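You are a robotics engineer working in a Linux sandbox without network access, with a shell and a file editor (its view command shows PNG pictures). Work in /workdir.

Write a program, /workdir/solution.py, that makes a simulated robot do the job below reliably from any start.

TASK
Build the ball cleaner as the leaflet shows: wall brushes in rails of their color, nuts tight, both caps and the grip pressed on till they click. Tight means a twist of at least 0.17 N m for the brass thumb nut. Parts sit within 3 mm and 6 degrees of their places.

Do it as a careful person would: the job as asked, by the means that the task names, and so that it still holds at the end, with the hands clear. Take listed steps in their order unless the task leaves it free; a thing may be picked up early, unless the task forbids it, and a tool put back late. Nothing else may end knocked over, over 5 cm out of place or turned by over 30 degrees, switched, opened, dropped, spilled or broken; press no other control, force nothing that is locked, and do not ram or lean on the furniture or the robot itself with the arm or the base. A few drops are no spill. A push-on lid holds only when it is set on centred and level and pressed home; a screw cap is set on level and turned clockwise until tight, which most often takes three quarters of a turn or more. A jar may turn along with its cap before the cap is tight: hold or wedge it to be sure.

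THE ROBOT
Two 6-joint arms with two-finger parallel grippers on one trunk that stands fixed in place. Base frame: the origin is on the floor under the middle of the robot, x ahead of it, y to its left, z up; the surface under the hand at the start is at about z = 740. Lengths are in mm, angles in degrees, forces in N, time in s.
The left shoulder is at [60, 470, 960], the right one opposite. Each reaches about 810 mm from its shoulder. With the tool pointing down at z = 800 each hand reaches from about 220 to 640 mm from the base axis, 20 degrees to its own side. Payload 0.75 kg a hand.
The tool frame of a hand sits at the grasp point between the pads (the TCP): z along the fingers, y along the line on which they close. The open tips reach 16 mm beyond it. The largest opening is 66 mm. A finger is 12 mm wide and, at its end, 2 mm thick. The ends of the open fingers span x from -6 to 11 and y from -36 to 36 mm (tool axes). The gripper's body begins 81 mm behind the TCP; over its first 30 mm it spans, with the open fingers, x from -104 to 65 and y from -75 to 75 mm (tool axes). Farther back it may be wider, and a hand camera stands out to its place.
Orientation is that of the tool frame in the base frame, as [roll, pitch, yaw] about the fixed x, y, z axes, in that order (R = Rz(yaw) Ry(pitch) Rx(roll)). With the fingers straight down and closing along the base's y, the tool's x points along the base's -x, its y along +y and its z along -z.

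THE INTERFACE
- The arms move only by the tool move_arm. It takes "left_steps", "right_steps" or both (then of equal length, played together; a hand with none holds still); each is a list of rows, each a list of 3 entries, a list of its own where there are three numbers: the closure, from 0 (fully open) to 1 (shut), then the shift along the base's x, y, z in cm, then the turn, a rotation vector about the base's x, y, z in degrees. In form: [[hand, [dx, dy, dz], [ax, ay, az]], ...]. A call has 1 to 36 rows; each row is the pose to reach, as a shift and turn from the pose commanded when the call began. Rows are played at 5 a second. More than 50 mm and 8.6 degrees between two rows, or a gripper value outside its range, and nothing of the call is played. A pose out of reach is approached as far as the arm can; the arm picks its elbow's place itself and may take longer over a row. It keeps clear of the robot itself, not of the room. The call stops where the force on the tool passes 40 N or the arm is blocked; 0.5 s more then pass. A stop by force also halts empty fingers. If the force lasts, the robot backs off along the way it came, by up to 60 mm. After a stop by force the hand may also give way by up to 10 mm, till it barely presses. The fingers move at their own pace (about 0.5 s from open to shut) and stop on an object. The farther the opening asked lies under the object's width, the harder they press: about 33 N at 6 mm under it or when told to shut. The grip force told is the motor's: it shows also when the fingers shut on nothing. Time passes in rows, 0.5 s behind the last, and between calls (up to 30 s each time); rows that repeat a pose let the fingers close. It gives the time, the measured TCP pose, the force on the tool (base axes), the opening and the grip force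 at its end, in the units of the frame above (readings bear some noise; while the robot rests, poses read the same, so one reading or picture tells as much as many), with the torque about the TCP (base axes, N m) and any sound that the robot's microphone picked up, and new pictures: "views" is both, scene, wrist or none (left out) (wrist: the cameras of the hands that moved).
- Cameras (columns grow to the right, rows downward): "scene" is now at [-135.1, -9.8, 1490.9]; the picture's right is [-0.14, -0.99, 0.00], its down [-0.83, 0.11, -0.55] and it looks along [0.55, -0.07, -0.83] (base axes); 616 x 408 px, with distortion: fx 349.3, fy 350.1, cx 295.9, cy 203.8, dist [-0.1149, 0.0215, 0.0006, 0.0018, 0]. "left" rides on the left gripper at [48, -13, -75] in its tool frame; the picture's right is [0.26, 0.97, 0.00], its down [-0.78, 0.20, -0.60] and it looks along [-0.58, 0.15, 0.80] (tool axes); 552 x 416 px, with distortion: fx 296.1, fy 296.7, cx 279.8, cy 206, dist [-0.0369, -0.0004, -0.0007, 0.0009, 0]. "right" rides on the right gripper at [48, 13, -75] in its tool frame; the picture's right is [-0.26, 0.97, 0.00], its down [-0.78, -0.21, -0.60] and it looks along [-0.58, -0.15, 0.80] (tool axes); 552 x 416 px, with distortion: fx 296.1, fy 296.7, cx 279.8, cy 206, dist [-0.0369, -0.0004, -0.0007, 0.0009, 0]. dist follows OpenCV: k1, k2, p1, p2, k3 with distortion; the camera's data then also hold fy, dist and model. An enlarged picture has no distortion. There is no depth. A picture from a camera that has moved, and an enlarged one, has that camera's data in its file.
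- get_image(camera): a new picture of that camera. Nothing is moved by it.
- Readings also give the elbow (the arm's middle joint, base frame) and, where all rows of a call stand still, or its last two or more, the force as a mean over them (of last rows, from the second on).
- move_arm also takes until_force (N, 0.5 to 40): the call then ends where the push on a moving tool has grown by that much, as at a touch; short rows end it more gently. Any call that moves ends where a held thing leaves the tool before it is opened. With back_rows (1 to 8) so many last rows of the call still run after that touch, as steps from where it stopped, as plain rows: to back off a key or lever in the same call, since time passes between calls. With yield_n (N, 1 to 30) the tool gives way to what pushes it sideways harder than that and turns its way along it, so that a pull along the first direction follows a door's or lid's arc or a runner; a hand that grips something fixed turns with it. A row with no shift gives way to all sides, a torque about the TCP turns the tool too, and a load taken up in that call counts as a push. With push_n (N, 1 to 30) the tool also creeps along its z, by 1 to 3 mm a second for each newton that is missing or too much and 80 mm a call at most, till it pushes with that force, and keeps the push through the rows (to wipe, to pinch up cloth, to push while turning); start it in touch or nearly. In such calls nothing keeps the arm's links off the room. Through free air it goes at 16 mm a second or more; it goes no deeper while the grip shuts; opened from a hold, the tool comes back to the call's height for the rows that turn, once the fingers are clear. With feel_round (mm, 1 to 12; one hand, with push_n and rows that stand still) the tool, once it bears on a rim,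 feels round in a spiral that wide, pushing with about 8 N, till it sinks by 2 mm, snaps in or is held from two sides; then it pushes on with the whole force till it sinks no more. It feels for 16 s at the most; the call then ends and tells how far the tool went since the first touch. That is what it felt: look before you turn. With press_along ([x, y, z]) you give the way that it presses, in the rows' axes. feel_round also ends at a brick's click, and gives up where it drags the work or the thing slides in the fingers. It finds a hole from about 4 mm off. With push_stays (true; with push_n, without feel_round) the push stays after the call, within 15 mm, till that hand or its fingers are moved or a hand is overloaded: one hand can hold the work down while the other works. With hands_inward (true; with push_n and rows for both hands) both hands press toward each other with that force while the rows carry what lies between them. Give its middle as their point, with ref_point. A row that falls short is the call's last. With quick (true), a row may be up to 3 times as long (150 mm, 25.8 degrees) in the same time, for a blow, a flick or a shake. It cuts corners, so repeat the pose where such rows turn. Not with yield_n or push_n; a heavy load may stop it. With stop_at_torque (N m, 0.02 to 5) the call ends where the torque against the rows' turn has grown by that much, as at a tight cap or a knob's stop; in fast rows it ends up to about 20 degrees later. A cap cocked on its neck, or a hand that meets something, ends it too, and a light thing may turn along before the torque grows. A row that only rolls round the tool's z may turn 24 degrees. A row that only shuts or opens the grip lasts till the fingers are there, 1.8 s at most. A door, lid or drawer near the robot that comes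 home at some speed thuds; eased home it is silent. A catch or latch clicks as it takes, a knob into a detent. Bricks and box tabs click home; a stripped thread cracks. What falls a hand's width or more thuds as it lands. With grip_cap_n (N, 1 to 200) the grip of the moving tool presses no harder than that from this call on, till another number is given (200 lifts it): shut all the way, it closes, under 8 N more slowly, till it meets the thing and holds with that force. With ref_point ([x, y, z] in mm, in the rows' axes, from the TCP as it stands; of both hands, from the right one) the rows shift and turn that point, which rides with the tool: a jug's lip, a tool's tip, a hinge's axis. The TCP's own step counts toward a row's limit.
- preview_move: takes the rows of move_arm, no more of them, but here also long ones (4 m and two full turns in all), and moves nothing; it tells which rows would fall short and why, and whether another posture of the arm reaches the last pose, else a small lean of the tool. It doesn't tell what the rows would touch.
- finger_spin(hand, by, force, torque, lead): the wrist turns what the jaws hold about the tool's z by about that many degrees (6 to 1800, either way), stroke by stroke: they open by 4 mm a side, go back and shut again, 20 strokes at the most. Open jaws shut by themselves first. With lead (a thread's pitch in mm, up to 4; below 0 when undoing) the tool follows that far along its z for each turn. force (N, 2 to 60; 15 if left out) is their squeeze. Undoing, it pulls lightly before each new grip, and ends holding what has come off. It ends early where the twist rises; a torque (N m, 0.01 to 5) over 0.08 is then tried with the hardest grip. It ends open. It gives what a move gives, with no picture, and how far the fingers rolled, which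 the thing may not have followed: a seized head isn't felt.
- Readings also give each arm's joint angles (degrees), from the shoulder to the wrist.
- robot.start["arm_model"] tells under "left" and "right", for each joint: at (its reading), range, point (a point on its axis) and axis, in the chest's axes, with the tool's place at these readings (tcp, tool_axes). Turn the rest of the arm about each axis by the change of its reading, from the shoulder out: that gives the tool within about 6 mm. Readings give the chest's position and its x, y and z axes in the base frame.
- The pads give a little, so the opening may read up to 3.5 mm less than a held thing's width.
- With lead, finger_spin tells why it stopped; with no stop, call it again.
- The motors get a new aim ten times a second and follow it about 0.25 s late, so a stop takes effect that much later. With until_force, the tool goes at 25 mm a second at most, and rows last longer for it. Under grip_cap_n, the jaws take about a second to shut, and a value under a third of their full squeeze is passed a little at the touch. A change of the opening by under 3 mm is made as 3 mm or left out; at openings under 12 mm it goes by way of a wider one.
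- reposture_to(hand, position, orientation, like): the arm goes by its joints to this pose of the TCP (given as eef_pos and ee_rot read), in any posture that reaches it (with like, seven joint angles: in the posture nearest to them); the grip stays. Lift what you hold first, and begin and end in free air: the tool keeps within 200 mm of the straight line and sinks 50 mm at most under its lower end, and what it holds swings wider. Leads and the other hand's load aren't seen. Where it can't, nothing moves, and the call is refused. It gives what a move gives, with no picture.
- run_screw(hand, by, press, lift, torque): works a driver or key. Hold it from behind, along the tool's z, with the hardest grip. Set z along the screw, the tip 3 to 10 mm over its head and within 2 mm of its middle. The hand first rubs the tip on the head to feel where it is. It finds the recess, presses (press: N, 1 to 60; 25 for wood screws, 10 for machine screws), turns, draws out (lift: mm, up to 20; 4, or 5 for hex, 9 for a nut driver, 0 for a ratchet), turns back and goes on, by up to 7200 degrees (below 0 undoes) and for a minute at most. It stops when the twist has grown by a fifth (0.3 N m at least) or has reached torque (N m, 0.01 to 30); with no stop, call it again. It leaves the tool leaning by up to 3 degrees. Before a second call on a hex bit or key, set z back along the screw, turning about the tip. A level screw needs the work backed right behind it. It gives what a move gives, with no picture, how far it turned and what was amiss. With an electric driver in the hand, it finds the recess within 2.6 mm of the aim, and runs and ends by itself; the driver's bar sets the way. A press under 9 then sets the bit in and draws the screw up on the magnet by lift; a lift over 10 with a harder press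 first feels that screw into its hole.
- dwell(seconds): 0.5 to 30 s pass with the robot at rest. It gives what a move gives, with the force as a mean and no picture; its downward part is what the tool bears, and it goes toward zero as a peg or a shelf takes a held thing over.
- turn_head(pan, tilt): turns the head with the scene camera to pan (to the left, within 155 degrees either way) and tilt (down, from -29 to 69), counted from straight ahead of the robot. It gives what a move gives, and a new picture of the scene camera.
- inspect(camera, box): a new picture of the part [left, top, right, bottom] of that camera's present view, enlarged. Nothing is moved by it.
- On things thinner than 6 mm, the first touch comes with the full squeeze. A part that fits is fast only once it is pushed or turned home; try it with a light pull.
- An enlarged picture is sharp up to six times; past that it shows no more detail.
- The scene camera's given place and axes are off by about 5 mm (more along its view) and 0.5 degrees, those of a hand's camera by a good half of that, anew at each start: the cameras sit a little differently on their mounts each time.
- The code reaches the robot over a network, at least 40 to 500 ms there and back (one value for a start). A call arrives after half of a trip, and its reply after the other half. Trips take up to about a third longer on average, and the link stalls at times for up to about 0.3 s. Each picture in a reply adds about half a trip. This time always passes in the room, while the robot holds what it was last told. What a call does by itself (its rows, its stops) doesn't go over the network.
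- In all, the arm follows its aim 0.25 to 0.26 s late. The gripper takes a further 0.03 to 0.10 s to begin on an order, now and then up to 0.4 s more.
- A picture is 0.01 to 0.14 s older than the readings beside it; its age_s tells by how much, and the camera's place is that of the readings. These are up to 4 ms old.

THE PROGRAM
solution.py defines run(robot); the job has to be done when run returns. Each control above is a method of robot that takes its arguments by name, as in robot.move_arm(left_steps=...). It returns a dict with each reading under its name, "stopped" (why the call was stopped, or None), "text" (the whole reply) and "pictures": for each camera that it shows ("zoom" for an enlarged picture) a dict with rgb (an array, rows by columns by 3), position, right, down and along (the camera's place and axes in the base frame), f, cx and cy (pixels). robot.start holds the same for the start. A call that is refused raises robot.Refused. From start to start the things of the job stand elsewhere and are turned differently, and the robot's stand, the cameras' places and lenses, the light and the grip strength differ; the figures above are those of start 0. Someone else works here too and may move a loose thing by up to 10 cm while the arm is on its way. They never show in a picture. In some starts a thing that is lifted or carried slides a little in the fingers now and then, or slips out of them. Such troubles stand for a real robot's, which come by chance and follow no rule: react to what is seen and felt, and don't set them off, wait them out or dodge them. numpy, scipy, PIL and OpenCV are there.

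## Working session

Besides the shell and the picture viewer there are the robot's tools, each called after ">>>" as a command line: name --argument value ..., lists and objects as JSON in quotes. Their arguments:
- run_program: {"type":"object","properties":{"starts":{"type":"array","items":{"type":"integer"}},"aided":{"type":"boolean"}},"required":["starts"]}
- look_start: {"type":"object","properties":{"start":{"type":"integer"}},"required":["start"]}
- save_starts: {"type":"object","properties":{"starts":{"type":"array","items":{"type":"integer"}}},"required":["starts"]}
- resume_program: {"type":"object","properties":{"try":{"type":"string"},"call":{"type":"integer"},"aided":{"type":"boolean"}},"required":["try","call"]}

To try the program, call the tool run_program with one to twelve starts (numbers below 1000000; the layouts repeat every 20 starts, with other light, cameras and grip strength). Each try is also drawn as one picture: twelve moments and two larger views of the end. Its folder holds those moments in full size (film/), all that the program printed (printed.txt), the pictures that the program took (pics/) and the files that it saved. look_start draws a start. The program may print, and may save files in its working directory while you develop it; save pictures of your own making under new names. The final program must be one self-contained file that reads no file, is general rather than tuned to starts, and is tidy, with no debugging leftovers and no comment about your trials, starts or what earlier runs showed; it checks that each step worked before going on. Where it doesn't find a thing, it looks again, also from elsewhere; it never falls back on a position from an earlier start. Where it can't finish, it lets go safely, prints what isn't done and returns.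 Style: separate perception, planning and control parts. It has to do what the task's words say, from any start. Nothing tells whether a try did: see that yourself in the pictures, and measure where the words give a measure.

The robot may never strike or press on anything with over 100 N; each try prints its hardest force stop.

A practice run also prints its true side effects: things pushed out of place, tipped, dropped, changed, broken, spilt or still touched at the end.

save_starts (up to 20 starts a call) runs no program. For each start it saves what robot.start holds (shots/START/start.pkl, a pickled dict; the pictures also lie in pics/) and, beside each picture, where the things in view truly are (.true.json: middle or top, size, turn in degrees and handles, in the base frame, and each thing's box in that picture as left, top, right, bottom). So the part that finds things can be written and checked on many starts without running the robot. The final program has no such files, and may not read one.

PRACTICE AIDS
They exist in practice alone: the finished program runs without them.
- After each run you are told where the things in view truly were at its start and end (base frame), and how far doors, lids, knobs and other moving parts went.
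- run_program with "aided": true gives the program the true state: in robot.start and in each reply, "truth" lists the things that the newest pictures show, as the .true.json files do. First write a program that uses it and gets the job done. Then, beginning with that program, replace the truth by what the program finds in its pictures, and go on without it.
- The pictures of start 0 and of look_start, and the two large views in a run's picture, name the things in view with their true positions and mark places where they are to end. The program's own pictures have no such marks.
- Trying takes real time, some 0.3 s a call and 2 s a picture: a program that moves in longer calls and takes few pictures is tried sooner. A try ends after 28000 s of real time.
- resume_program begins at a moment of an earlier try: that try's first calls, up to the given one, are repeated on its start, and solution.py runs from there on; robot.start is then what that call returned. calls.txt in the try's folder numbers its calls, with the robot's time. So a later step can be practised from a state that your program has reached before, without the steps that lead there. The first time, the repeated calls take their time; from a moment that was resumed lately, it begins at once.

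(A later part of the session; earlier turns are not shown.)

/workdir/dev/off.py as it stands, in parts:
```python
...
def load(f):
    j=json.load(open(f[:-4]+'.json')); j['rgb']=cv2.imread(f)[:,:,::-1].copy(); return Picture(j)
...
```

View /workdir/start0/pics/000_scene.png

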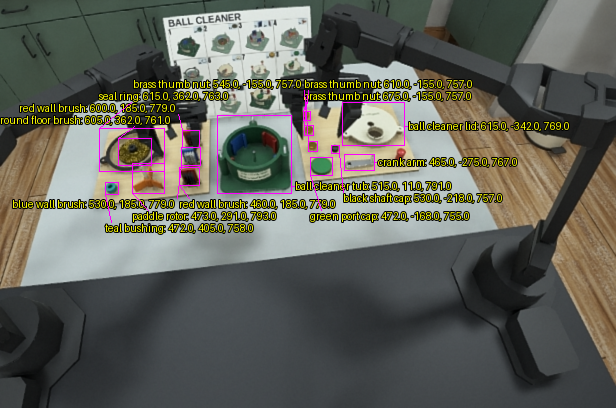

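```bash
cd /workdir && cat dev/dims.py dev/off.py dev/p1.py dev/c2.py dev/mont.py dev/crop.py; ls runs | tail -12; ls runs/010_start2 | head -80 | tr '\n' ' '; ls runs/010_start2/pics | head
```

```text
D=dict(
 base=95,base_r=18,base_h=10,floor_h=18,rim_o=79,rim_i=70,rim_h=80,wall_o=77,lip=5,boss_r=11,boss_h=80,stud_R=88,stud_a=110,stud_r=3,stud_h=103,post_r=4,post_h=52,
 rail_b=66.5,rail_f=59,rail_t=3,rail_w=21,rail_s=3,rail_l=16,rail_h=66,
 fb_r=47,fb_h=4,fb_br=45,fb_bh=13,hub_r=11,hub_h=24,hub_i=4.8,
 wb_w=20,wb_t=3,wb_h=60,wb_bw=12,wb_b0=4,wb_b1=48,
 ro_r=10,ro_h=30,pad_R=45,pad_t=2,pad_0=2,pad_1=27,sh_r=6,sh_h=66,sq=4.5,sq_h=78,pin_r=3,pin_h=88,
 ring_o=79,ring_i=69,ring_h=5,ear_r=11,ear_i=4.2,
 lid_r=79,lid_h=5,lid_i=9.5,port_x=-45,port_o=25,port_i=21.5,port_h=17,
 bu_r=15,bu_0=5,bu_h=19,bu_n=8.5,bu_i=6.6,
 nut_r=12.5,nut_0=6,nut_h=17,nut_n=7,
 cap_r=29,cap_h=13,sc_r=10.5,sc_h=15.5,
 cr_r=12,cr_r2=9,cr_L=62,cr_h=8,cr_sq=5,cr_p=4,cr_ph=36,
 gr_r=11,gr_R=12.5,gr_0=28,gr_h=38,
 bx=140,by=160,bh=9,
 # positions on the boards
 Lx=570,Ly=299,Rx=570,Ry=-281,wbx=465,rox=478,roy=300,crx=465,cry=-245.5)
def models(d):
    d=type('D',(),d); M={}
    studs=[polar(d.stud_R,a) for a in (0,d.stud_a,-d.stud_a)]
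    c=d.base-d.base_r
    s=[rounded([(x,y,d.base_r) for x in(-c,c) for y in(-c,c)],0,d.base_h,'green'),
       Round(d.wall_o,d.base_h,d.rim_h-d.lip,'green'),Round(d.rim_o,d.rim_h-d.lip,d.rim_h,'green'),Round(d.rim_i,d.floor_h,d.rim_h),Round(d.post_r,d.floor_h,d.post_h,'green')]
    for at in studs: s+=[Round(d.boss_r,d.base_h,d.boss_h,'green',at),Round(d.stud_r,d.boss_h,d.stud_h-1.5,'steel',at),Round(d.stud_r,d.stud_h-1.5,d.stud_h,'steel',at,top_radius=d.stud_r-1.2)]
    for a,col in((45,'blue'),(135,'red'),(-135,'blue'),(-45,'red')):
        z=(d.floor_h,d.rail_h)
        s+=[block((d.rail_f-d.rail_t,d.rail_b+2),(-d.rail_w-d.rail_s,d.rail_w+d.rail_s),z,col,a),block((d.rail_f,d.rail_b),(-d.rail_w,d.rail_w),z,None,a),block((d.rail_f-d.rail_t-1,d.rail_f+1),(-d.rail_l,d.rail_l),z,None,a)]
    M['tub']=Model(s,3,1)
    M['floor']=Model([Round(d.fb_r,0,d.fb_h,'black'),Round(d.fb_br,d.fb_h,d.fb_bh,'yellow',edges=False),Round(d.hub_r,d.fb_h,d.hub_h,'black'),Round(d.hub_i,0,d.hub_h)])
    M['wall']=Model([block((-d.wb_t,d.wb_t),(-d.wb_w,d.wb_w),(0,d.wb_h),'red'),block((-13,-d.wb_t),(-d.wb_bw,d.wb_bw),(d.wb_b0,d.wb_b1),'black',edges=False)])
    M['rotor']=Model([Round(d.ro_r,0,d.ro_h,'orange')]+[block((0,d.pad_R),(-d.pad_t,d.pad_t),(d.pad_0,d.pad_1),'orange',a) for a in(60,180,-60)]+[Round(d.sh_r,d.ro_h,d.sh_h,'steel'),block((-d.sq,d.sq),(-d.sq,d.sq),(d.sh_h,d.sq_h),'steel'),Round(d.pin_r,d.sq_h,d.pin_h,'steel')])
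    def ears(h,col): return [x for at in studs for x in (Round(d.ear_r,0,h,col,at),Round(d.ear_i,0,h,None,at))]
    M['ring']=Model([Round(d.ring_o,0,d.ring_h,'black'),Round(d.ring_i,0,d.ring_h)]+ears(d.ring_h,'black'),3)
    M['lid']=Model([Round(d.lid_r,0,d.lid_h,'cream'),Round(d.lid_i,0,d.lid_h),Round(d.port_o,d.lid_h,d.port_h,'cream',(d.port_x,0)),Round(d.port_i,0,d.port_h,None,(d.port_x,0))]+ears(d.lid_h,'cream'),3)
    M['bush']=Model([Round(d.bu_n,0,d.bu_0,'teal'),Round(d.bu_r,d.bu_0,d.bu_h,'teal'),Round(d.bu_i,0,d.bu_h)])
    M['nut']=Model([Round(d.nut_n,0,d.nut_0,'brass'),Round(d.nut_r,d.nut_0,d.nut_h,'brass')])
    M['cap']=Model([Round(d.cap_r,0,d.cap_h,'green')])
    M['scap']=Model([Round(d.sc_r,0,d.sc_h,'black')])
    M['crank']=Model([rounded([(0,0,d.cr_r),(0,-d.cr_L,d.cr_r2)],0,d.cr_h,'steel'),block((-d.cr_sq,d.cr_sq),(-d.cr_sq,d.cr_sq),(0,d.cr_h)),Round(d.cr_p,d.cr_h,d.cr_ph,'steel',(0,-d.cr_L))])
    M['grip']=Model([Round(d.gr_r,0,d.gr_0,'red'),Round(d.gr_R,d.gr_0,d.gr_h,'red')])
    M['board']=Model([block((-d.bx,d.bx),(-d.by,d.by),(0,d.bh),'wood')],6,1.5)
    return M
def layout(d):
    d=type('D',(),d)
    L=[('board',upright(d.Lx,d.Ly,740)),('floor',upright(605,362,749)),('ring',upright(605,362,761)),('rotor',upright(d.rox,d.roy,749,60)),('bush',upright(472,405,749))]+[('wall',upright(d.wbx+70*i,185,749)) for i in range(4)]
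    R=[('board',upright(d.Rx,d.Ry,740)),('lid',upright(605,-342,761)),('crank',upright(d.crx,d.cry,749)),('cap',upright(472,-168,749)),('scap',upright(530,-218,749)),('grip',upright(470,-390,749))]+[('nut',upright(545+65*i,-155,749)) for i in range(3)]
    return L,R

import os,json
if os.path.exists('dev/dims.json'): D.update(json.load(open('dev/dims.json')))
import glob,json,pickle,time,sys,os
for f in sorted(glob.glob('/workdir/src/*.py')): exec(compile(open(f).read(),f,'exec'))
np.set_printoptions(precision=2,suppress=True,linewidth=170)
def load(f):
    j=json.load(open(f[:-4]+'.json')); j['rgb']=cv2.imread(f)[:,:,::-1].copy(); return Picture(j)
def camcov(Tcb,st,sr):
    A=adjoint(inverse(Tcb)); return A@spread(st,st,st,sr,sr,sr)@A.T
def draw(pic,items,scale=2,box=None,gamma=0.8):
    im=(255*(pic.rgb[:,:,::-1]/255.)**gamma).astype(np.uint8)
    x0,y0,x1,y1=box or (0,0,*pic.size)
    im=cv2.resize(im[y0:y1,x0:x1],None,fx=scale,fy=scale,interpolation=cv2.INTER_CUBIC)
    for members,T,bl,col in items:
        o=Outline(pic,members,T,bl,limit=3000)
        for u,v in pic.project(apply(T,o.points)):
            cv2.circle(im,(int(((u-x0+.5)*scale-.5)*4),int(((v-y0+.5)*scale-.5)*4)),4,col,-1,cv2.LINE_AA,2)
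    return im
LAY=[('board',upright(570,300,740)),('floor brush',upright(605,362,749)),('seal ring',upright(605,362,761)),('rotor',upright(478,300,749,60)),('bushing',upright(472,405,749))]+[(('red','blue')[i%2]+' wall brush',upright(465+70*i,185,749)) for i in range(4)]
RAY=[('board',upright(570,-280,740)),('lid',upright(605,-342,761)),('crank',upright(465,-245.5,749)),('port cap',upright(472,-168,749)),('shaft cap',upright(530,-218,749)),('grip',upright(470,-390,749))]+[('nut',upright(545+65*i,-155,749)) for i in range(3)]
exec(open('dev/off.py').read())
class Fake: start=pickle.load(open('shots/0/start.pkl','rb'))
def trial(x,y,yaw,verbose=False):
    job=Job(Fake()); sc=job.scene
    for lay in (LAY,RAY):
        for n,T in lay:
            t=sc.add(n,sc.table,inverse(sc.table.pose)@T,np.eye(6)*1e-4)
    tub=sc.add('tub',sc.table,upright(x,y,0,yaw),np.eye(6)*1e-4)
    out=[]
    for step in LEAFLET:
        part=max([p for p in sc.named(step.part) if not p.rides_on(tub)],key=lambda p:p.pose[0,3])
        while True:
            t=time.time()
            try: arm,g,pl=job.planner.plan(part,step)
            except Halt as e: out.append('FAIL '+step.part); part.put(tub,step.seats[0],np.eye(6)*1e-4); break
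            a,b=arm.posture(part.pose@g.tool),arm.posture(lifted(pl.pose@g.tool,pl.leave))
            if verbose: print(f'{part.name:16s} {arm.side} spot {np.round(g.spot)} yaw {g.yaw} lean {g.lean} J7 {a[5]:.0f} {b[5]:.0f} to {pl.pose[:3,3].round()} {yaw_of(pl.seat):.0f}  {time.time()-t:.1f}s')
            out.append(f'{arm.side[0]}{g.lean}'+('*' if pl.base is sc.table else ''))
            part.put(pl.base,pl.seat,np.eye(6)*1e-4)
            if pl.base is not sc.table: break
    print(x,y,yaw,' '.join(out))
trial(290,-25,3,True)
for a in sys.argv[1:]: trial(*eval(a))
exec(open('dev/off.py').read())
class Fake:
    def __init__(s,st):
        s.start=pickle.load(open(f'shots/{st}/start.pkl','rb')); s.st=st; s.log=pickle.load(open(f'runs/007_start{st}/log.pkl','rb'))['log']
    def turn_head(s,**k):
        r=dict(s.log[1]['reply']); r['pictures']={'scene':{**r['pictures']['scene'],'rgb':cv2.imread(f'runs/007_start{s.st}/pics/002_scene.png')[:,:,::-1].copy()}}; return r
for st in map(int,sys.argv[1:]):
    b=Belief(); body=Body(Fake(st),b); sc=Scene(body,b); sc.turn_head(0,46); print('white',sc.white)
    def show(name,shot,mid,half,n=1):
        t=time.time(); c=sc.candidates(shot,name,mid,half)
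        print(f'{name:16s} {time.time()-t:.1f}s',' | '.join(f'{col:.2f} {sh:.2f} ({T[0,3]:.0f},{T[1,3]:.0f},{T[2,3]:.0f},{yaw_of(T):.0f})' for _,col,sh,T in c[:3]))
        for _,_,_,T in c:
            if n and all(np.linalg.norm((T-o.pose)[:2,3])>20 for o in sc.named(name)): o=sc.add(name,sc.table,upright(T[0,3],T[1,3],T[2,3]-sc.table.pose[2,3] if name not in('board','tub') else 0,yaw_of(T)),standing(10,3)+spread(0,0,4*(name in ON_PEGS),0,0,0)); n-=1; sc.measure(shot,o); print('     ',o.local[:3,3].round(1),round(yaw_of(o.pose),1)) if name in ON_PEGS else 0
    ov=Shot(sc.overview,sc.head)
    show('board',ov,(520,0),(200,480),2); show('tub',ov,(480,0),(200,400))
    for f,names in(('003',['seal ring','floor brush','rotor','red wall brush','blue wall brush','bushing']),('005',['lid','crank','port cap','grip','nut','shaft cap'])):
        shot=Shot(load(f'runs/007_start{st}/pics/{f}_zoom.png'),sc.head)
        sc.measure(shot,[o for o in sc.named('board') if (o.pose[1,3]>0)==(f=='003')][0])
        for n in names: show(n,shot,(570,300 if f=='003' else -280),(160,180),{'nut':3}.get(n,2 if 'wall' in n else 1))
import sys,cv2,numpy as np
def mont(files,cols,out,scale=1.0):
    ims=[cv2.imread(f) if isinstance(f,str) else f for f in files]
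    h=max(i.shape[0] for i in ims); w=max(i.shape[1] for i in ims)
    rows=(len(ims)+cols-1)//cols
    M=np.zeros((rows*h,cols*w,3),np.uint8)
    for k,i in enumerate(ims):
        y,x=(k//cols)*h,(k%cols)*w
        M[y:y+i.shape[0],x:x+i.shape[1]]=i
        if isinstance(files[k],str): cv2.putText(M,files[k].split('/')[-1][:-4],(x+3,y+14),0,0.45,(255,0,255),1)
    if scale!=1: M=cv2.resize(M,None,fx=scale,fy=scale,interpolation=cv2.INTER_CUBIC if scale>1 else cv2.INTER_AREA)
    cv2.imwrite(out,M)
if __name__=='__main__':
    mont(sys.argv[4:],int(sys.argv[2]),sys.argv[1],float(sys.argv[3]))
import cv2,sys,numpy as np
def crop(f,box,s,gamma=1.0,step=20):
    im=cv2.imread(f) if isinstance(f,str) else f
    x0,y0,x1,y1=box
    c=cv2.resize(im[y0:y1,x0:x1],None,fx=s,fy=s,interpolation=cv2.INTER_CUBIC)
    c=(255*(c/255.)**gamma).astype(np.uint8)
    for x in range((x0+step-1)//step*step,x1,step):
        X=int((x-x0+.5)*s); cv2.line(c,(X,0),(X,6),(255,0,255),1); cv2.putText(c,str(x),(X-10,17),0,0.35,(255,0,255),1)
    for y in range((y0+step-1)//step*step,y1,step):
        Y=int((y-y0+.5)*s); cv2.line(c,(0,Y),(6,Y),(255,0,255),1); cv2.putText(c,str(y),(8,Y+4),0,0.35,(255,0,255),1)
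    return c
if __name__=='__main__':
    a=sys.argv
    cv2.imwrite(a[1],crop(a[2],[int(v) for v in a[3:7]],float(a[7]),float(a[8]) if len(a)>8 else 1))
008_start0
008_start2
009_start0
009_start2
010_start0
010_start1
010_start2
010_start3
010_start4
010_start5
010_start6
010_start7
calls.txt ck_019_drag.pkl ck_046_floor_brush.pkl ck_066_rotor.pkl ck_092_crank.pkl ck_116_shaft_cap.pkl ck_150_grip.pkl film film.png log.pkl o_000_left.jpg o_000_right.jpg o_002_scene.jpg o_003_scene.jpg o_004_scene.jpg o_005_scene.jpg o_007_left.jpg o_009_left.jpg o_019_left.jpg o_021_left.jpg o_024_left.jpg o_030_left.jpg o_032_left.jpg o_035_left.jpg o_046_left.jpg o_048_left.jpg o_050_left.jpg o_054_left.jpg o_056_left.jpg o_059_left.jpg o_066_left.jpg o_069_right.jpg o_072_right.jpg o_078_right.jpg o_080_right.jpg o_083_right.jpg o_092_right.jpg o_095_right.jpg o_097_right.jpg o_103_right.jpg o_105_right.jpg o_107_right.jpg o_116_right.jpg o_118_right.jpg o_120_right.jpg o_126_right.jpg o_128_right.jpg o_131_right.jpg o_139_right.jpg o_150_right.jpg o_152_scene.jpg pics printed.txt say.txt solution.py 000_left.json
000_left.png
000_right.json
000_right.png
000_scene.json
000_scene.png
002_scene.json
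002_scene.png
003_zoom.json
003_zoom.png
```

```bash
cd /workdir && cat runs/010_start2/printed.txt | head -30; sed -n 1,60p runs/010_start2/say.txt | cut -c1-220; python3 -c "
import json
for t in json.load(open('shots/0/pics/000_scene.true.json')) if False else []: print(t)
"; ls shots/0 shots/0/pics
```

```text
no click from the shaft cap
no click from the grip
[0 0.0] layout 2
[0 0.0]   fit left fingers+ share 0.93 n 130 twist [-2.9 -0.6  2.3 -0.2  0.1  0.3] 0.1s 
[0 0.0]   fit right fingers+ share 0.89 n 130 twist [ 2.1  2.3 -2.7  0.1  0.3 -0.3] 0.1s 
[1 3.8] move l by [-33.7 360.  -30.3] off [0.1 0.2 0.4] Fz 0.4 w 65.9
[1 3.8] move r by [  22.2 -391.7  -64.9] off [ 1.6 -0.9  1.2] Fz 0.8 w 65.9
[2 5.0]   fit scene board share 0.75 n 307 twist [ 1.3 -0.4  1.7  0.3 -0.1  0. ] 0.1s 
[2 5.0]   fit scene board share 0.78 n 307 twist [-4.7 -3.7 -2.5  0.2  0.  -0. ] 0.1s 
[2 5.0]   fit scene tub share 0.66 n 684 twist [-0.5  0.   0.6 -0.   0.   0. ] 0.1s 
[3 5.0]   fit scene tub share 0.71 n 685 twist [-2.6 -0.9  0.8 -0.  -0.1  0.1] 0.2s 
[4 5.0]   fit scene board share 0.73 n 307 twist [ 1.8 -0.1  0.5 -0.   0.1 -0.1] 0.1s 
[4 5.0]   fit scene lid share 0.69 n 532 twist [-0.3  0.1  0.3 -0.  -0.  -0. ] 0.1s 
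[4 5.0]   fit scene port cap share 0.89 n 62 twist [ 1.7 -0.3  2.4 -0.   0.   0. ] 0.0s 
[4 5.0]   fit scene crank share 0.66 n 213 twist [-1.4  0.6  1.8 -0.1  0.   0.3] 0.1s 
[4 5.0]   fit scene grip share 0.78 n 132 twist [ 2.3 -1.5  2.9 -0.  -0.   0. ] 0.1s 
[4 5.0]   fit scene nut share 0.86 n 61 twist [-5.1  1.2 -5.8  0.  -0.  -0. ] 0.0s 
[4 5.0]   fit scene nut share 0.86 n 65 twist [-6.6  1.4 -6.8 -0.  -0.  -0. ] 0.0s 
[4 5.0]   fit scene nut share 0.82 n 65 twist [-6.   1.3 -5.5 -0.  -0.  -0. ] 0.0s 
[4 5.0]   fit scene shaft cap share 0.83 n 84 twist [ -9.5   3.2 -11.   -0.   -0.1  -0. ] 0.0s 
[5 5.0]   fit scene board share 0.63 n 307 twist [ 0.8  1.4 -1.   0.1  0.2 -0.3] 0.1s 
[5 5.0]   fit scene seal ring share 0.72 n 580 twist [ 0.1  0.1 -0.1  0.1  0.2 -0. ] 0.1s 
[5 5.0]   fit scene floor brush share 0.73 n 169 twist [ 0.2  0.1  0.6  0.1 -0.1 -0. ] 0.1s 
[5 5.0]   fit scene rotor share 0.81 n 296 twist [ 0.4 -0.4 -0.6  0.1 -0.1 -0. ] 0.0s 
[5 5.0]   fit scene red wall brush share 0.84 n 116 twist [-0.5 -0.3  0.6  0.1 -0.  -0.3] 0.0s 
[5 5.0]   fit scene red wall brush share 0.73 n 117 twist [ 0.8  0.  -0.9  0.1  0.  -0.1] 0.1s 
[5 5.0]   fit scene blue wall brush share 0.76 n 117 twist [ 0.3  0.  -0.5  0.  -0.  -0.1] 0.1s 
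[5 5.0]   fit scene blue wall brush share 0.73 n 116 twist [ 1.1  0.1 -1.6  0.2 -0.1 -0.2] 0.1s 
[5 5.0]   fit scene bushing share 0.93 n 98 twist [-1.2 -0.8 -1.5 -0.   0.   0. ] 0.0s 
[6 27.2] move l by [  81.4 -540.9 -101.2] off [-1.6 -3.2 -0.7] Fz 2.2 w 26.9
[7 27.2]   fit left tub share 0.62 n 476 twist [-5.7 -2.2 -1.5 -1.8  2.4  0.9] 0.2s 
[8 29.0] move l by [  1.3   4.  -22.8] off [1.9 0.4 0.8] Fz 1.4 w 26.9
[9 29.0]   fit left tub share 0.59 n 419 twist [ 0.5 -0.3  0.2  0.1 -0.1 -0. ] 0.2s 
[10 30.7] move l by [ -1.7  -0.7 -26.6] off [-0.1  0.8 -0.5] Fz 2.2 w 26.9
[11 32.1] grip left 0 -> 9.0 22.2 [0.4 0.6 5.8]
[12 36.1] move l by [-209.1  -38.7    1.1] off [39.6 12.9  0. ] Fz -0.2 w 9.0 C
[13 37.8]    >> move_arm None || left hand out of reach, approached as far as the arm can: row 5 (row 5: the arm would meet the robot's body; short by 7.0 mm and 1.0 degrees)
[14 38.8]    >> move_arm None || left hand out of reach, approached as far as the arm can: row 2 (row 2: the arm would meet the robot's body; short by 3.0 mm and 0.0 degrees)
[15 40.0]    >> move_arm None || left hand out of reach, approached as far as the arm can: row 3 (row 3: the arm would meet the robot's body; short by 6.0 mm and 1.0 degrees)
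[17 42.8] grip left 27 -> 29.1 4.4 [-10.5   4.4   1.6]
[18 44.4] move l by [-0.  0. 40.] off [48.7 14.9 -3.2] Fz -4.3 w 26.9
[19 44.4]   fit left tub share 0.63 n 503 twist [21.1  5.2  0.3  0.1 -0.   0.7] 0.2s 
[19 44.4] tub [324.43 -12.82 739.65] 8.927339611137628
[19 44.4]    TRUTH tub [328.  -12.3 739.5] 9.0 {'size': [190.0, 194.0, 103.0], 'tilt': 0, 'foot_top_z': [740.0, 843.0]}
[19 44.4] CHECKPOINT drag call 19
[19 44.4] ===== TAKE floor brush left [ 0  0 20] 160 0
[20 49.7] move l by [299.3 388.1 -35.6] off [1.9 2.7 2.7] Fz 3.3 w 41.0
[21 49.7]   fit left board+ share 0.69 n 454 twist [-0.3  3.  -0.5  0.  -0.2 -0.4] 0.1s 
[21 49.7]   fit left floor brush share 0.82 n 85 twist [ 0.   0.1 -0.  -0.1  0.   0. ] 0.0s 
[22 51.4] move l by [ -1.   -6.4 -28.4] off [-2.  -2.4 -2.1] Fz 1.2 w 41.0
[23 52.4] move l by [2.  2.4 2.2] off [ 0.2  0.5 -1.4] Fz -2.6 w 41.0
[24 52.4]   fit left board+ share 0.66 n 419 twist [ 0.  -0.   0.5  0.1 -0.  -0.1] 0.1s 
[24 52.4]   fit left floor brush share 0.78 n 80 twist [ 0.   0.  -0.2 -0.1  0.   0. ] 0.0s 
[25 54.1] move l by [ -0.2  -0.6 -14.3] off [2.1 0.5 3.1] Fz 2.1 w 41.0
[26 55.1] move l by [-2.1 -0.5 -3.1] off [-3.  -0.7 -2.8] Fz 1.9 w 41.0
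[27 56.1] move l by [3.  0.7 2.8] off [ 0.7 -1.  -0.2] Fz -3.5 w 41.0
[28 57.5] grip left 0 -> 20.8 22.0 [-3.3 -0.2 -0.9]
[29 59.0] move l by [ 0. -0. 28.] off [-0.3  0.2 -0.9] Fz -4.4 w 20.8
[30 59.0]   fit left floor brush share 0.72 n 68 twist [-0.8  0.3  1.5  0.   0.1 -0.1] 0.1s 
[30 59.0]   in hand [ 1.  -0.4 -0.  -0.1 -0.2 -0.1]
[31 64.1] move l by [-266.5 -389.    38. ] off [-0.2 -0.3  4.2] Fz 2.0 w 20.8
[32 64.1]   fit left tub share 0.69 n 235 twist [ 1.   0.7 -0.3  0.2 -0.1  0.2] 0.1s 
shots/0:
pics
start.pkl

shots/0/pics:
000_left.json
000_left.png
000_left.true.json
000_right.json
000_right.png
000_right.true.json
000_scene.json
000_scene.png
000_scene.true.json
```

```bash
cd /workdir && sed -n '/TAKE crank/,$p' runs/010_start2/say.txt | cut -c1-200 | head -120; python3 -c "
import json
d=json.load(open('shots/0/pics/000_scene.true.json'))
for t in (d if isinstance(d,list) else d.get('things',d)): print({k:v for k,v in t.items() if k not in('box','camera')})
"
```

```text
[66 106.9] ===== TAKE crank right [  0 -16   9] -90 0
[68 113.0] move r by [ 121.7  276.2 -152.5] off [-2.3  1.4 -4.7] Fz 2.0 w 41.0
[68 113.0] move l by [ 14.6 555.7  73.8] off [ 2.1 -0.8  6.7] Fz 0.0 w 19.8
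[69 113.0]   fit right board+ share 0.61 n 357 twist [-5.  -3.5  4.7  1.2  3.2 -0.2] 0.2s 
[69 113.0]   fit right crank share 0.56 n 182 twist [-0.4 -0.  -1.   0.  -0.2  0.8] 0.1s 
[70 114.8] move r by [  2.9   3.8 -22.8] off [ 2.2 -0.8  1.6] Fz 2.3 w 41.0
[71 115.8] move r by [-2.2  0.8 -1.6] off [ 0.4 -0.2  0.4] Fz -2.3 w 41.0
[72 115.8]   fit right board+ share 0.60 n 336 twist [ 0.2 -0.4  0.3  0.1 -0.1  0. ] 0.2s 
[72 115.8]   fit right crank share 0.51 n 183 twist [-0.1  0.  -0.1 -0.  -0.   0.2] 0.1s 
[73 117.6] move r by [ -0.6   0.6 -26.2] off [-1.6  0.2 -1. ] Fz 2.9 w 41.0
[74 118.6] move r by [ 1.6 -0.2  1. ] off [-1.8 -0.7 -0.9] Fz 1.2 w 41.0
[75 119.6] move r by [1.8 0.7 0.9] off [-0.4  1.1  0.3] Fz 1.0 w 41.0
[76 121.0] grip right 0 -> 21.8 22.4 [-5.5 -3.4  1.2]
[77 122.6] move r by [-0. -0. 28.] off [ 0.2 -0.3 -0.7] Fz -3.9 w 21.8
[78 122.6]   fit right crank share 0.61 n 168 twist [-0.3 -2.8 -3.5 -2.  -0.6  0.7] 0.1s 
[78 122.6]   in hand [-0.2 -3.8 -3.7 -2.1 -0.5  0.7]
[79 126.3] move r by [-132.4  235.6  115.3] off [ 1.  -0.7 -0.3] Fz -0.8 w 21.8
[80 126.3]   fit right tub+ share 0.61 n 397 twist [-0.1  2.3 -0.9  0.3  0.5  0.1] 0.1s 
[80 126.3]   fit right crank share 0.59 n 163 twist [ 0.4  2.7  2.8  4.2  0.3 -0.7] 0.1s 
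[80 126.3]   fit right rotor share 0.66 n 174 twist [0.3 0.2 0.5 0.5 0.  0.1] 0.1s 
[81 128.0] move r by [  0.4   0.9 -16.4] off [ 1.3 -1.1  1.3] Fz -1.5 w 21.8
[82 129.0] move r by [-1.2  1.  -1.3] off [-0.   0.5 -0.6] Fz -0.8 w 21.8
[83 129.0]   fit right tub+ share 0.62 n 392 twist [-0.  -0.1 -0.3 -0.1  0.1 -0.1] 0.1s 
[83 129.0]   fit right crank share 0.57 n 167 twist [ 0.1  0.5  0.6  0.4  0.2 -0.1] 0.1s 
[83 129.0]   fit right rotor share 0.64 n 159 twist [ 0.2  0.1  0.7  0.  -0.2  0. ] 0.1s 
[84 130.4] move r by [-0.2 -0.5 -3.5] off [0.6 1.2 2.5] Fz 2.0 w 21.8
[85 131.4] move r by [-0.7 -1.2 -2.4] off [-0.4  0.3 -0.1] Fz 2.6 w 21.8
[86 132.7] move r by [ 0.4 -0.3  0.1] off [ 0.1 -0.9 -0.5] Fz -0.3 w 21.8
[86 132.7]   before lower [ 0.1 -1.  21.4 -0.3 -0.  -0.2] aside [0 0]
[87 134.1] move r by [ -0.1   1.  -10.1] off [-0.6  0.9  0.1] Fz 1.4 w 21.8 C
[88 135.5] move r by [  0.6  -0.8 -10. ] off [0.1 1.  0.4] Fz 2.3 w 21.8 C
[89 136.7] move r by [-0.1 -1.  -5.9] off [0.6 2.  2.3] Fz 9.3 w 21.8 C
[89 136.7]   LOWERED crank [ 0.9  2.  -1.6  0.2  0.   0. ] F [3.  4.7 9.3]
[90 137.9] grip right 30.5 -> 30.7 0.2 [0.5 1.4 1.8]
[91 139.7] move r by [ 0.  0. 52.] off [-1.8 -0.3 -2.7] Fz -4.3 w 30.7
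[92 139.7]   fit right tub+ share 0.57 n 519 twist [-0.4  0.5  0.1  0.3 -0.2  0.1] 0.2s 
[92 139.7]   fit right crank share 0.61 n 168 twist [-0.7 -0.9 -2.7  1.4  0.8  0.3] 0.1s 
[92 139.7]   RELEASED crank [-0.6 -0.7 -2.3  1.3  0.8  0.3]
[92 139.7]    TRUTH rotor [-0.3 -2.1 40.5] 0.0 {'size': [78.0, 68.0, 88.0], 'tilt': 3, 'foot_top_z': [778.0, 871.0]}
[92 139.7]    TRUTH crank [ -0.5  -5.5 105.5] 0.0 {'size': [83.0, 24.0, 36.0], 'tilt': 8, 'foot_top_z': [839.0, 886.0]}
[92 139.7] CHECKPOINT crank call 92
[92 139.7] ===== TAKE shaft cap right [0 0 9] 200 0
[94 145.4] move r by [ 202.4 -190.1 -102.4] off [1.2 1.2 4.1] Fz 2.1 w 38.7
[95 145.4]   fit right board+ share 0.57 n 375 twist [-0.3 -0.1  0.8  0.3  0.2 -0.1] 0.2s 
[95 145.4]   fit right shaft cap share 0.79 n 88 twist [ 0.2  0.2  0.8 -0.   0.2  0. ] 0.0s 
[96 147.3] move r by [ -1.1  -1.4 -28.4] off [-0.  -0.1 -1. ] Fz 2.6 w 38.7
[97 147.3]   fit right board+ share 0.67 n 274 twist [ 0.4 -0.   2.   0.6 -0.2  0. ] 0.1s 
[97 147.3]   fit right shaft cap share 0.79 n 86 twist [ 0.  -0.3 -0.3  0.1  0.3 -0. ] 0.0s 
[98 148.8] move r by [ -0.4   0.6 -16.1] off [-1.6 -1.9 -1.9] Fz 2.3 w 38.7
[99 149.9] move r by [1.6 1.9 1.9] off [-0.2  1.5 -1.5] Fz -2.6 w 38.7
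[100 150.8] move r by [ 0.2 -1.5  1.5] off [0.  1.  1.6] Fz -2.6 w 38.7
[101 152.3] grip right 0 -> 19.5 21.8 [ 4.2  2.3 -0.3]
[102 153.7] move r by [-0. -0. 28.] off [ 0.6 -0.  -1. ] Fz -3.4 w 19.5
[103 153.7]   fit right shaft cap share 0.78 n 63 twist [-1.8 -0.2 -0.1  0.6 -0.1 -0.1] 0.1s 
[103 153.7]   in hand [-0.5  0.1 -3.8  0.6 -0.3 -0.3]
[104 157.8] move r by [-204.2  207.5  114.4] off [0.1 1.6 4.1] Fz 2.5 w 19.5
[105 157.8]   fit right tub+ share 0.62 n 400 twist [-0.5 -0.1 -1.  -0.1  0.6  0. ] 0.1s 
[105 157.8]   fit right shaft cap share 0.74 n 61 twist [-0.5 -0.2 -1.   2.2 -1.  -0. ] 0.0s 
[105 157.8]   fit right rotor+ share 0.64 n 201 twist [-0.1  0.1 -1.   0.8  0.5 -0.3] 0.1s 
[106 159.6] move r by [  2.1  -3.5 -20.7] off [0.8 0.4 1.6] Fz -0.2 w 19.5
[107 159.6]   fit right tub+ share 0.65 n 327 twist [ 0.  -0.1  0.  -0.2 -0.1  0.2] 0.1s 
[107 159.6]   fit right shaft cap share 0.73 n 67 twist [ 0.1  0.7 -0.1  4.2 -0.   0. ] 0.0s 
[107 159.6]   fit right rotor+ share 0.60 n 169 twist [-0.1  0.2 -0.1 -0.   0.2  0. ] 0.1s 
[108 161.4] move r by [ 0.  -0.5 -5.6] off [ 0.4 -0.4 -0.6] Fz -1.2 w 19.5
[108 161.4]   before lower [ 0.1  0.5  9.4  0.  -0.  -0. ] aside [0 0]
[109 162.8] move r by [-0.4  0.5 -9.4] off [-0.  -0.6 -0. ] Fz 3.9 w 19.5 C
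[109 162.8]   LOWERED shaft cap [ 0.5  0.3 -0.  -0.1 -0.2 -0.1] F [1.8 3.1 3.9]
[110 164.4]    >> move_arm None || heard: snap
[110 164.4]   press [ 2.  -0.1  3.2 -0.3  0.5  0. ] F [ 2.1  3.  21.3] T [-0.05  0.2   0.02] w 19.5
[111 166.1]   press [ 3.5 -1.1  7.  -0.2  1.   0. ] F [ 5.4  8.2 35.7] T [-0.14  0.06  0.01] w 19.5
[112 167.3]    >> move_arm stopped in row 4 (right hand): the force on the tool passed its limit at 40 N (the readings are from after the stop); the commanded pose is now the measured one || heard: po
[112 167.3]   press [ 2.8 -1.7  6.5  0.   0.6  0.1] F [1.9 3.3 3. ] T [-0.06  0.03  0.01] w 19.5
[113 168.7]    >> move_arm None || stops so far: 1, the hardest at 40 N
[113 168.7]   press [ 3.2 -0.7  4.6 -0.2  0.9 -0. ] F [-3.  -4.  -2.6] T [ 0.04 -0.05 -0.05] w 19.5
[114 170.1]    >> move_arm None || stops so far: 1, the hardest at 40 N
[114 170.1] grip right 28.6 -> 28.5 0.0 [ 0.1  0.4 -1.2]
[115 171.7]    >> move_arm None || stops so far: 1, the hardest at 40 N
[115 171.7] move r by [ 0.   0.  31.5] off [-0.2  1.   3.2] Fz -4.1 w 28.5
[116 171.7]   fit right tub+ share 0.57 n 399 twist [ 0.3 -0.5 -0.  -0.  -0.1  0. ] 0.2s 
[116 171.7]   fit right shaft cap share 0.74 n 93 twist [ 2.   1.3  1.4 -1.5 -1.3 -0. ] 0.0s 
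[116 171.7]   RELEASED shaft cap [ 1.5  1.   0.5 -1.4 -1.3  0. ]
[116 171.7]    TRUTH rotor [-0.3 -2.3 41.5] -1.0 {'size': [78.0, 68.0, 88.0], 'tilt': 4, 'foot_top_z': [778.0, 871.0]}
[116 171.7]    TRUTH shaft cap [  0.1  -5.8 122.8] 36.0 {'size': [21.0, 21.0, 16.0], 'tilt': 4, 'foot_top_z': [861.0, 878.0]}
[116 171.7] CHECKPOINT shaft cap call 116
[116 171.7] ===== TAKE grip right [ 0  0 22] 200 0
[117 176.4]    >> move_arm None || stops so far: 1, the hardest at 40 N
[117 176.4] move r by [ 140.3 -376.6  -82.4] off [1.6 0.5 1.7] Fz 2.1 w 39.4
[118 176.4]   fit right board+ share 0.60 n 456 twist [ 0.5  1.   0.4  0.6 -0.3 -0.3] 0.2s 
[118 176.4]   fit right grip share 0.79 n 109 twist [ 0.6 -0.   2.5  0.   0.2 -0. ] 0.0s 
[119 178.2]    >> move_arm None || stops so far: 1, the hardest at 40 N
[119 178.2] move r by [ -2.2  -0.1 -24.1] off [ 0.2 -0.4  0.6] Fz 3.1 w 39.4
[120 178.2]   fit right board+ share 0.58 n 464 twist [-0.5  0.3 -0.8  0.1 -0.1  0. ] 0.1s 
[120 178.2]   fit right grip share 0.68 n 110 twist [ 0.7 -0.1  2.1 -0.   0.4 -0. ] 0.0s 
[121 180.0]    >> move_arm None || stops so far: 1, the hardest at 40 N
[121 180.0] move r by [ -0.1   0.3 -26.7] off [-1.  -0.5 -0.7] Fz 1.5 w 39.4
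[122 181.0]    >> move_arm None || stops so far: 1, the hardest at 40 N
[122 181.0] move r by [1.1 0.6 0.7] off [1.  0.5 0.6] Fz -3.8 w 39.4
[123 182.0]    >> move_arm None || stops so far: 1, the hardest at 40 N
[123 182.0] move r by [-1.  -0.5 -0.6] off [-0.4  1.3  0.2] Fz -0.4 w 39.4
[124 183.4]    >> move_arm None || stops so far: 1, the hardest at 40 N
[124 183.4] grip right 0 -> 21.4 22.2 [4.6 1.4 0.8]
[125 184.8]    >> move_arm None || stops so far: 1, the hardest at 40 N
[125 184.8] move r by [-0. -0. 28.] off [-1.9 -0.1 -0.4] Fz -4.3 w 21.4
[126 184.8]   fit right grip share 0.76 n 85 twist [ 0.3  1.   2.2  1.7  2.4 -0.1] 0.1s 
[126 184.8]   in hand [ 0.1  0.9  1.6  1.5  2.3 -0.1]
[127 189.2]    >> move_arm None || stops so far: 1, the hardest at 40 N
[127 189.2] move r by [-124.   313.8  124.1] off [ 0.4 -1.3 -1.4] Fz 0.0 w 21.4
[128 189.2]   fit right tub+ share 0.61 n 321 twist [-1.9  1.9 -1.  -0.   0.2 -0. ] 0.1s 
[128 189.2]   fit right grip share 0.68 n 84 twist [ 0.2  0.2  0.3  0.2 -0.  -0. ] 0.0s 
[128 189.2]   fit right crank share 0.75 n 73 twist [  5.2  -0.1  -1.7   7.5 -11.1  -1.3] 0.0s 
[129 191.2]    >> move_arm None || stops so far: 1, the hardest at 40 N
[129 191.2] move r by [-10.7  -6.4 -26.5] off [3.2 1.9 3.8] Fz -0.4 w 21.4
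[130 192.2]    >> move_arm None || stops so far: 1, the hardest at 40 N
[130 192.2] move r by [-2.8 -2.  -3.6] off [0.3 0.5 0.3] Fz 0.7 w 21.4
[131 192.2]   fit right tub+ share 0.56 n 315 twist [ 0.3  0.1 -0.7 -0.4 -0.1 -0. ] 0.1s 
[131 192.2]   fit right grip share 0.72 n 86 twist [-0.1 -0.   0.1  0.1  0.   0. ] 0.0s 
[131 192.2]   fit right crank share 0.66 n 77 twist [-1.7 -0.1 -1.5  0.4 -9.5 -0.3] 0.0s 
[132 194.1]    >> move_arm None || stops so far: 1, the hardest at 40 N
[132 194.1] move r by [-12.6  -0.8  -9.3] off [ 0.3 -0.3  2.8] Fz 0.5 w 21.4
[133 195.1]    >> move_arm None || stops so far: 1, the hardest at 40 N
{'name': 'ball cleaner tub', 'centre': [515.0, 11.0, 791.0], 'size': [190.0, 194.0, 103.0], 'yaw': -94.0, 'tilt': 0, 'foot_top_z': [740.0, 843.0]}
{'name': 'round floor brush', 'centre': [605.0, 362.0, 761.0], 'size': [94.0, 94.0, 24.0], 'yaw': -90.0, 'tilt': 0, 'foot_top_z': [749.0, 773.0]}
{'name': 'red wall brush', 'centre': [460.0, 185.0, 779.0], 'size': [40.0, 16.0, 60.0], 'yaw': -90.0, 'tilt': 0, 'foot_top_z': [749.0, 809.0]}
{'name': 'red wall brush', 'centre': [600.0, 185.0, 779.0], 'size': [40.0, 16.0, 60.0], 'yaw': -90.0, 'tilt': 0, 'foot_top_z': [749.0, 809.0]}
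{'name': 'blue wall brush', 'centre': [530.0, 185.0, 779.0], 'size': [40.0, 16.0, 60.0], 'yaw': -90.0, 'tilt': 0, 'foot_top_z': [749.0, 809.0]}
{'name': 'blue wall brush', 'centre': [670.0, 185.0, 779.0], 'size': [40.0, 16.0, 60.0], 'yaw': -90.0, 'tilt': 0, 'foot_top_z': [749.0, 809.0]}
{'name': 'paddle rotor', 'centre': [473.0, 291.0, 793.0], 'size': [78.0, 68.0, 88.0], 'yaw': -30.0, 'tilt': 0, 'foot_top_z': [749.0, 837.0]}
{'name': 'seal ring', 'centre': [615.0, 362.0, 763.0], 'size': [188.0, 178.0, 5.0], 'yaw': -90.0, 'tilt': 0, 'foot_top_z': [761.0, 766.0]}
{'name': 'teal bushing', 'centre': [472.0, 405.0, 758.0], 'size': [30.0, 30.0, 19.0], 'yaw': -90.0, 'tilt': 0, 'foot_top_z': [749.0, 768.0]}
{'name': 'ball cleaner lid', 'centre': [615.0, -342.0, 769.0], 'size': [188.0, 178.0, 17.0], 'yaw': -90.0, 'tilt': 0, 'foot_top_z': [761.0, 778.0]}
{'name': 'crank arm', 'centre': [465.0, -275.0, 767.0], 'size': [83.0, 24.0, 36.0], 'yaw': -90.0, 'tilt': 0, 'foot_top_z': [749.0, 785.0]}
{'name': 'brass thumb nut', 'centre': [675.0, -155.0, 757.0], 'size': [25.0, 25.0, 17.0], 'yaw': -90.0, 'tilt': 0, 'foot_top_z': [749.0, 766.0]}
{'name': 'brass thumb nut', 'centre': [610.0, -155.0, 757.0], 'size': [25.0, 25.0, 17.0], 'yaw': -90.0, 'tilt': 0, 'foot_top_z': [749.0, 766.0]}
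{'name': 'brass thumb nut', 'centre': [545.0, -155.0, 757.0], 'size': [25.0, 25.0, 17.0], 'yaw': -90.0, 'tilt': 0, 'foot_top_z': [749.0, 766.0]}
{'name': 'green port cap', 'centre': [472.0, -168.0, 755.0], 'size': [58.0, 58.0, 13.0], 'yaw': -90.0, 'tilt': 0, 'foot_top_z': [749.0, 762.0]}
{'name': 'black shaft cap', 'centre': [530.0, -218.0, 757.0], 'size': [21.0, 21.0, 16.0], 'yaw': -90.0, 'tilt': 0, 'foot_top_z': [749.0, 764.0]}
```

```bash
cd /workdir && R=runs/010_start2; python3 dev/mont.py /tmp/m.png 3 0.55 $R/o_069_right.jpg $R/o_072_right.jpg $R/o_078_right.jpg $R/o_083_right.jpg $R/o_092_right.jpg $R/o_107_right.jpg $R/o_120_right.jpg $R/o_131_right.jpg $R/o_150_right.jpg
```

```text
(no output)
```

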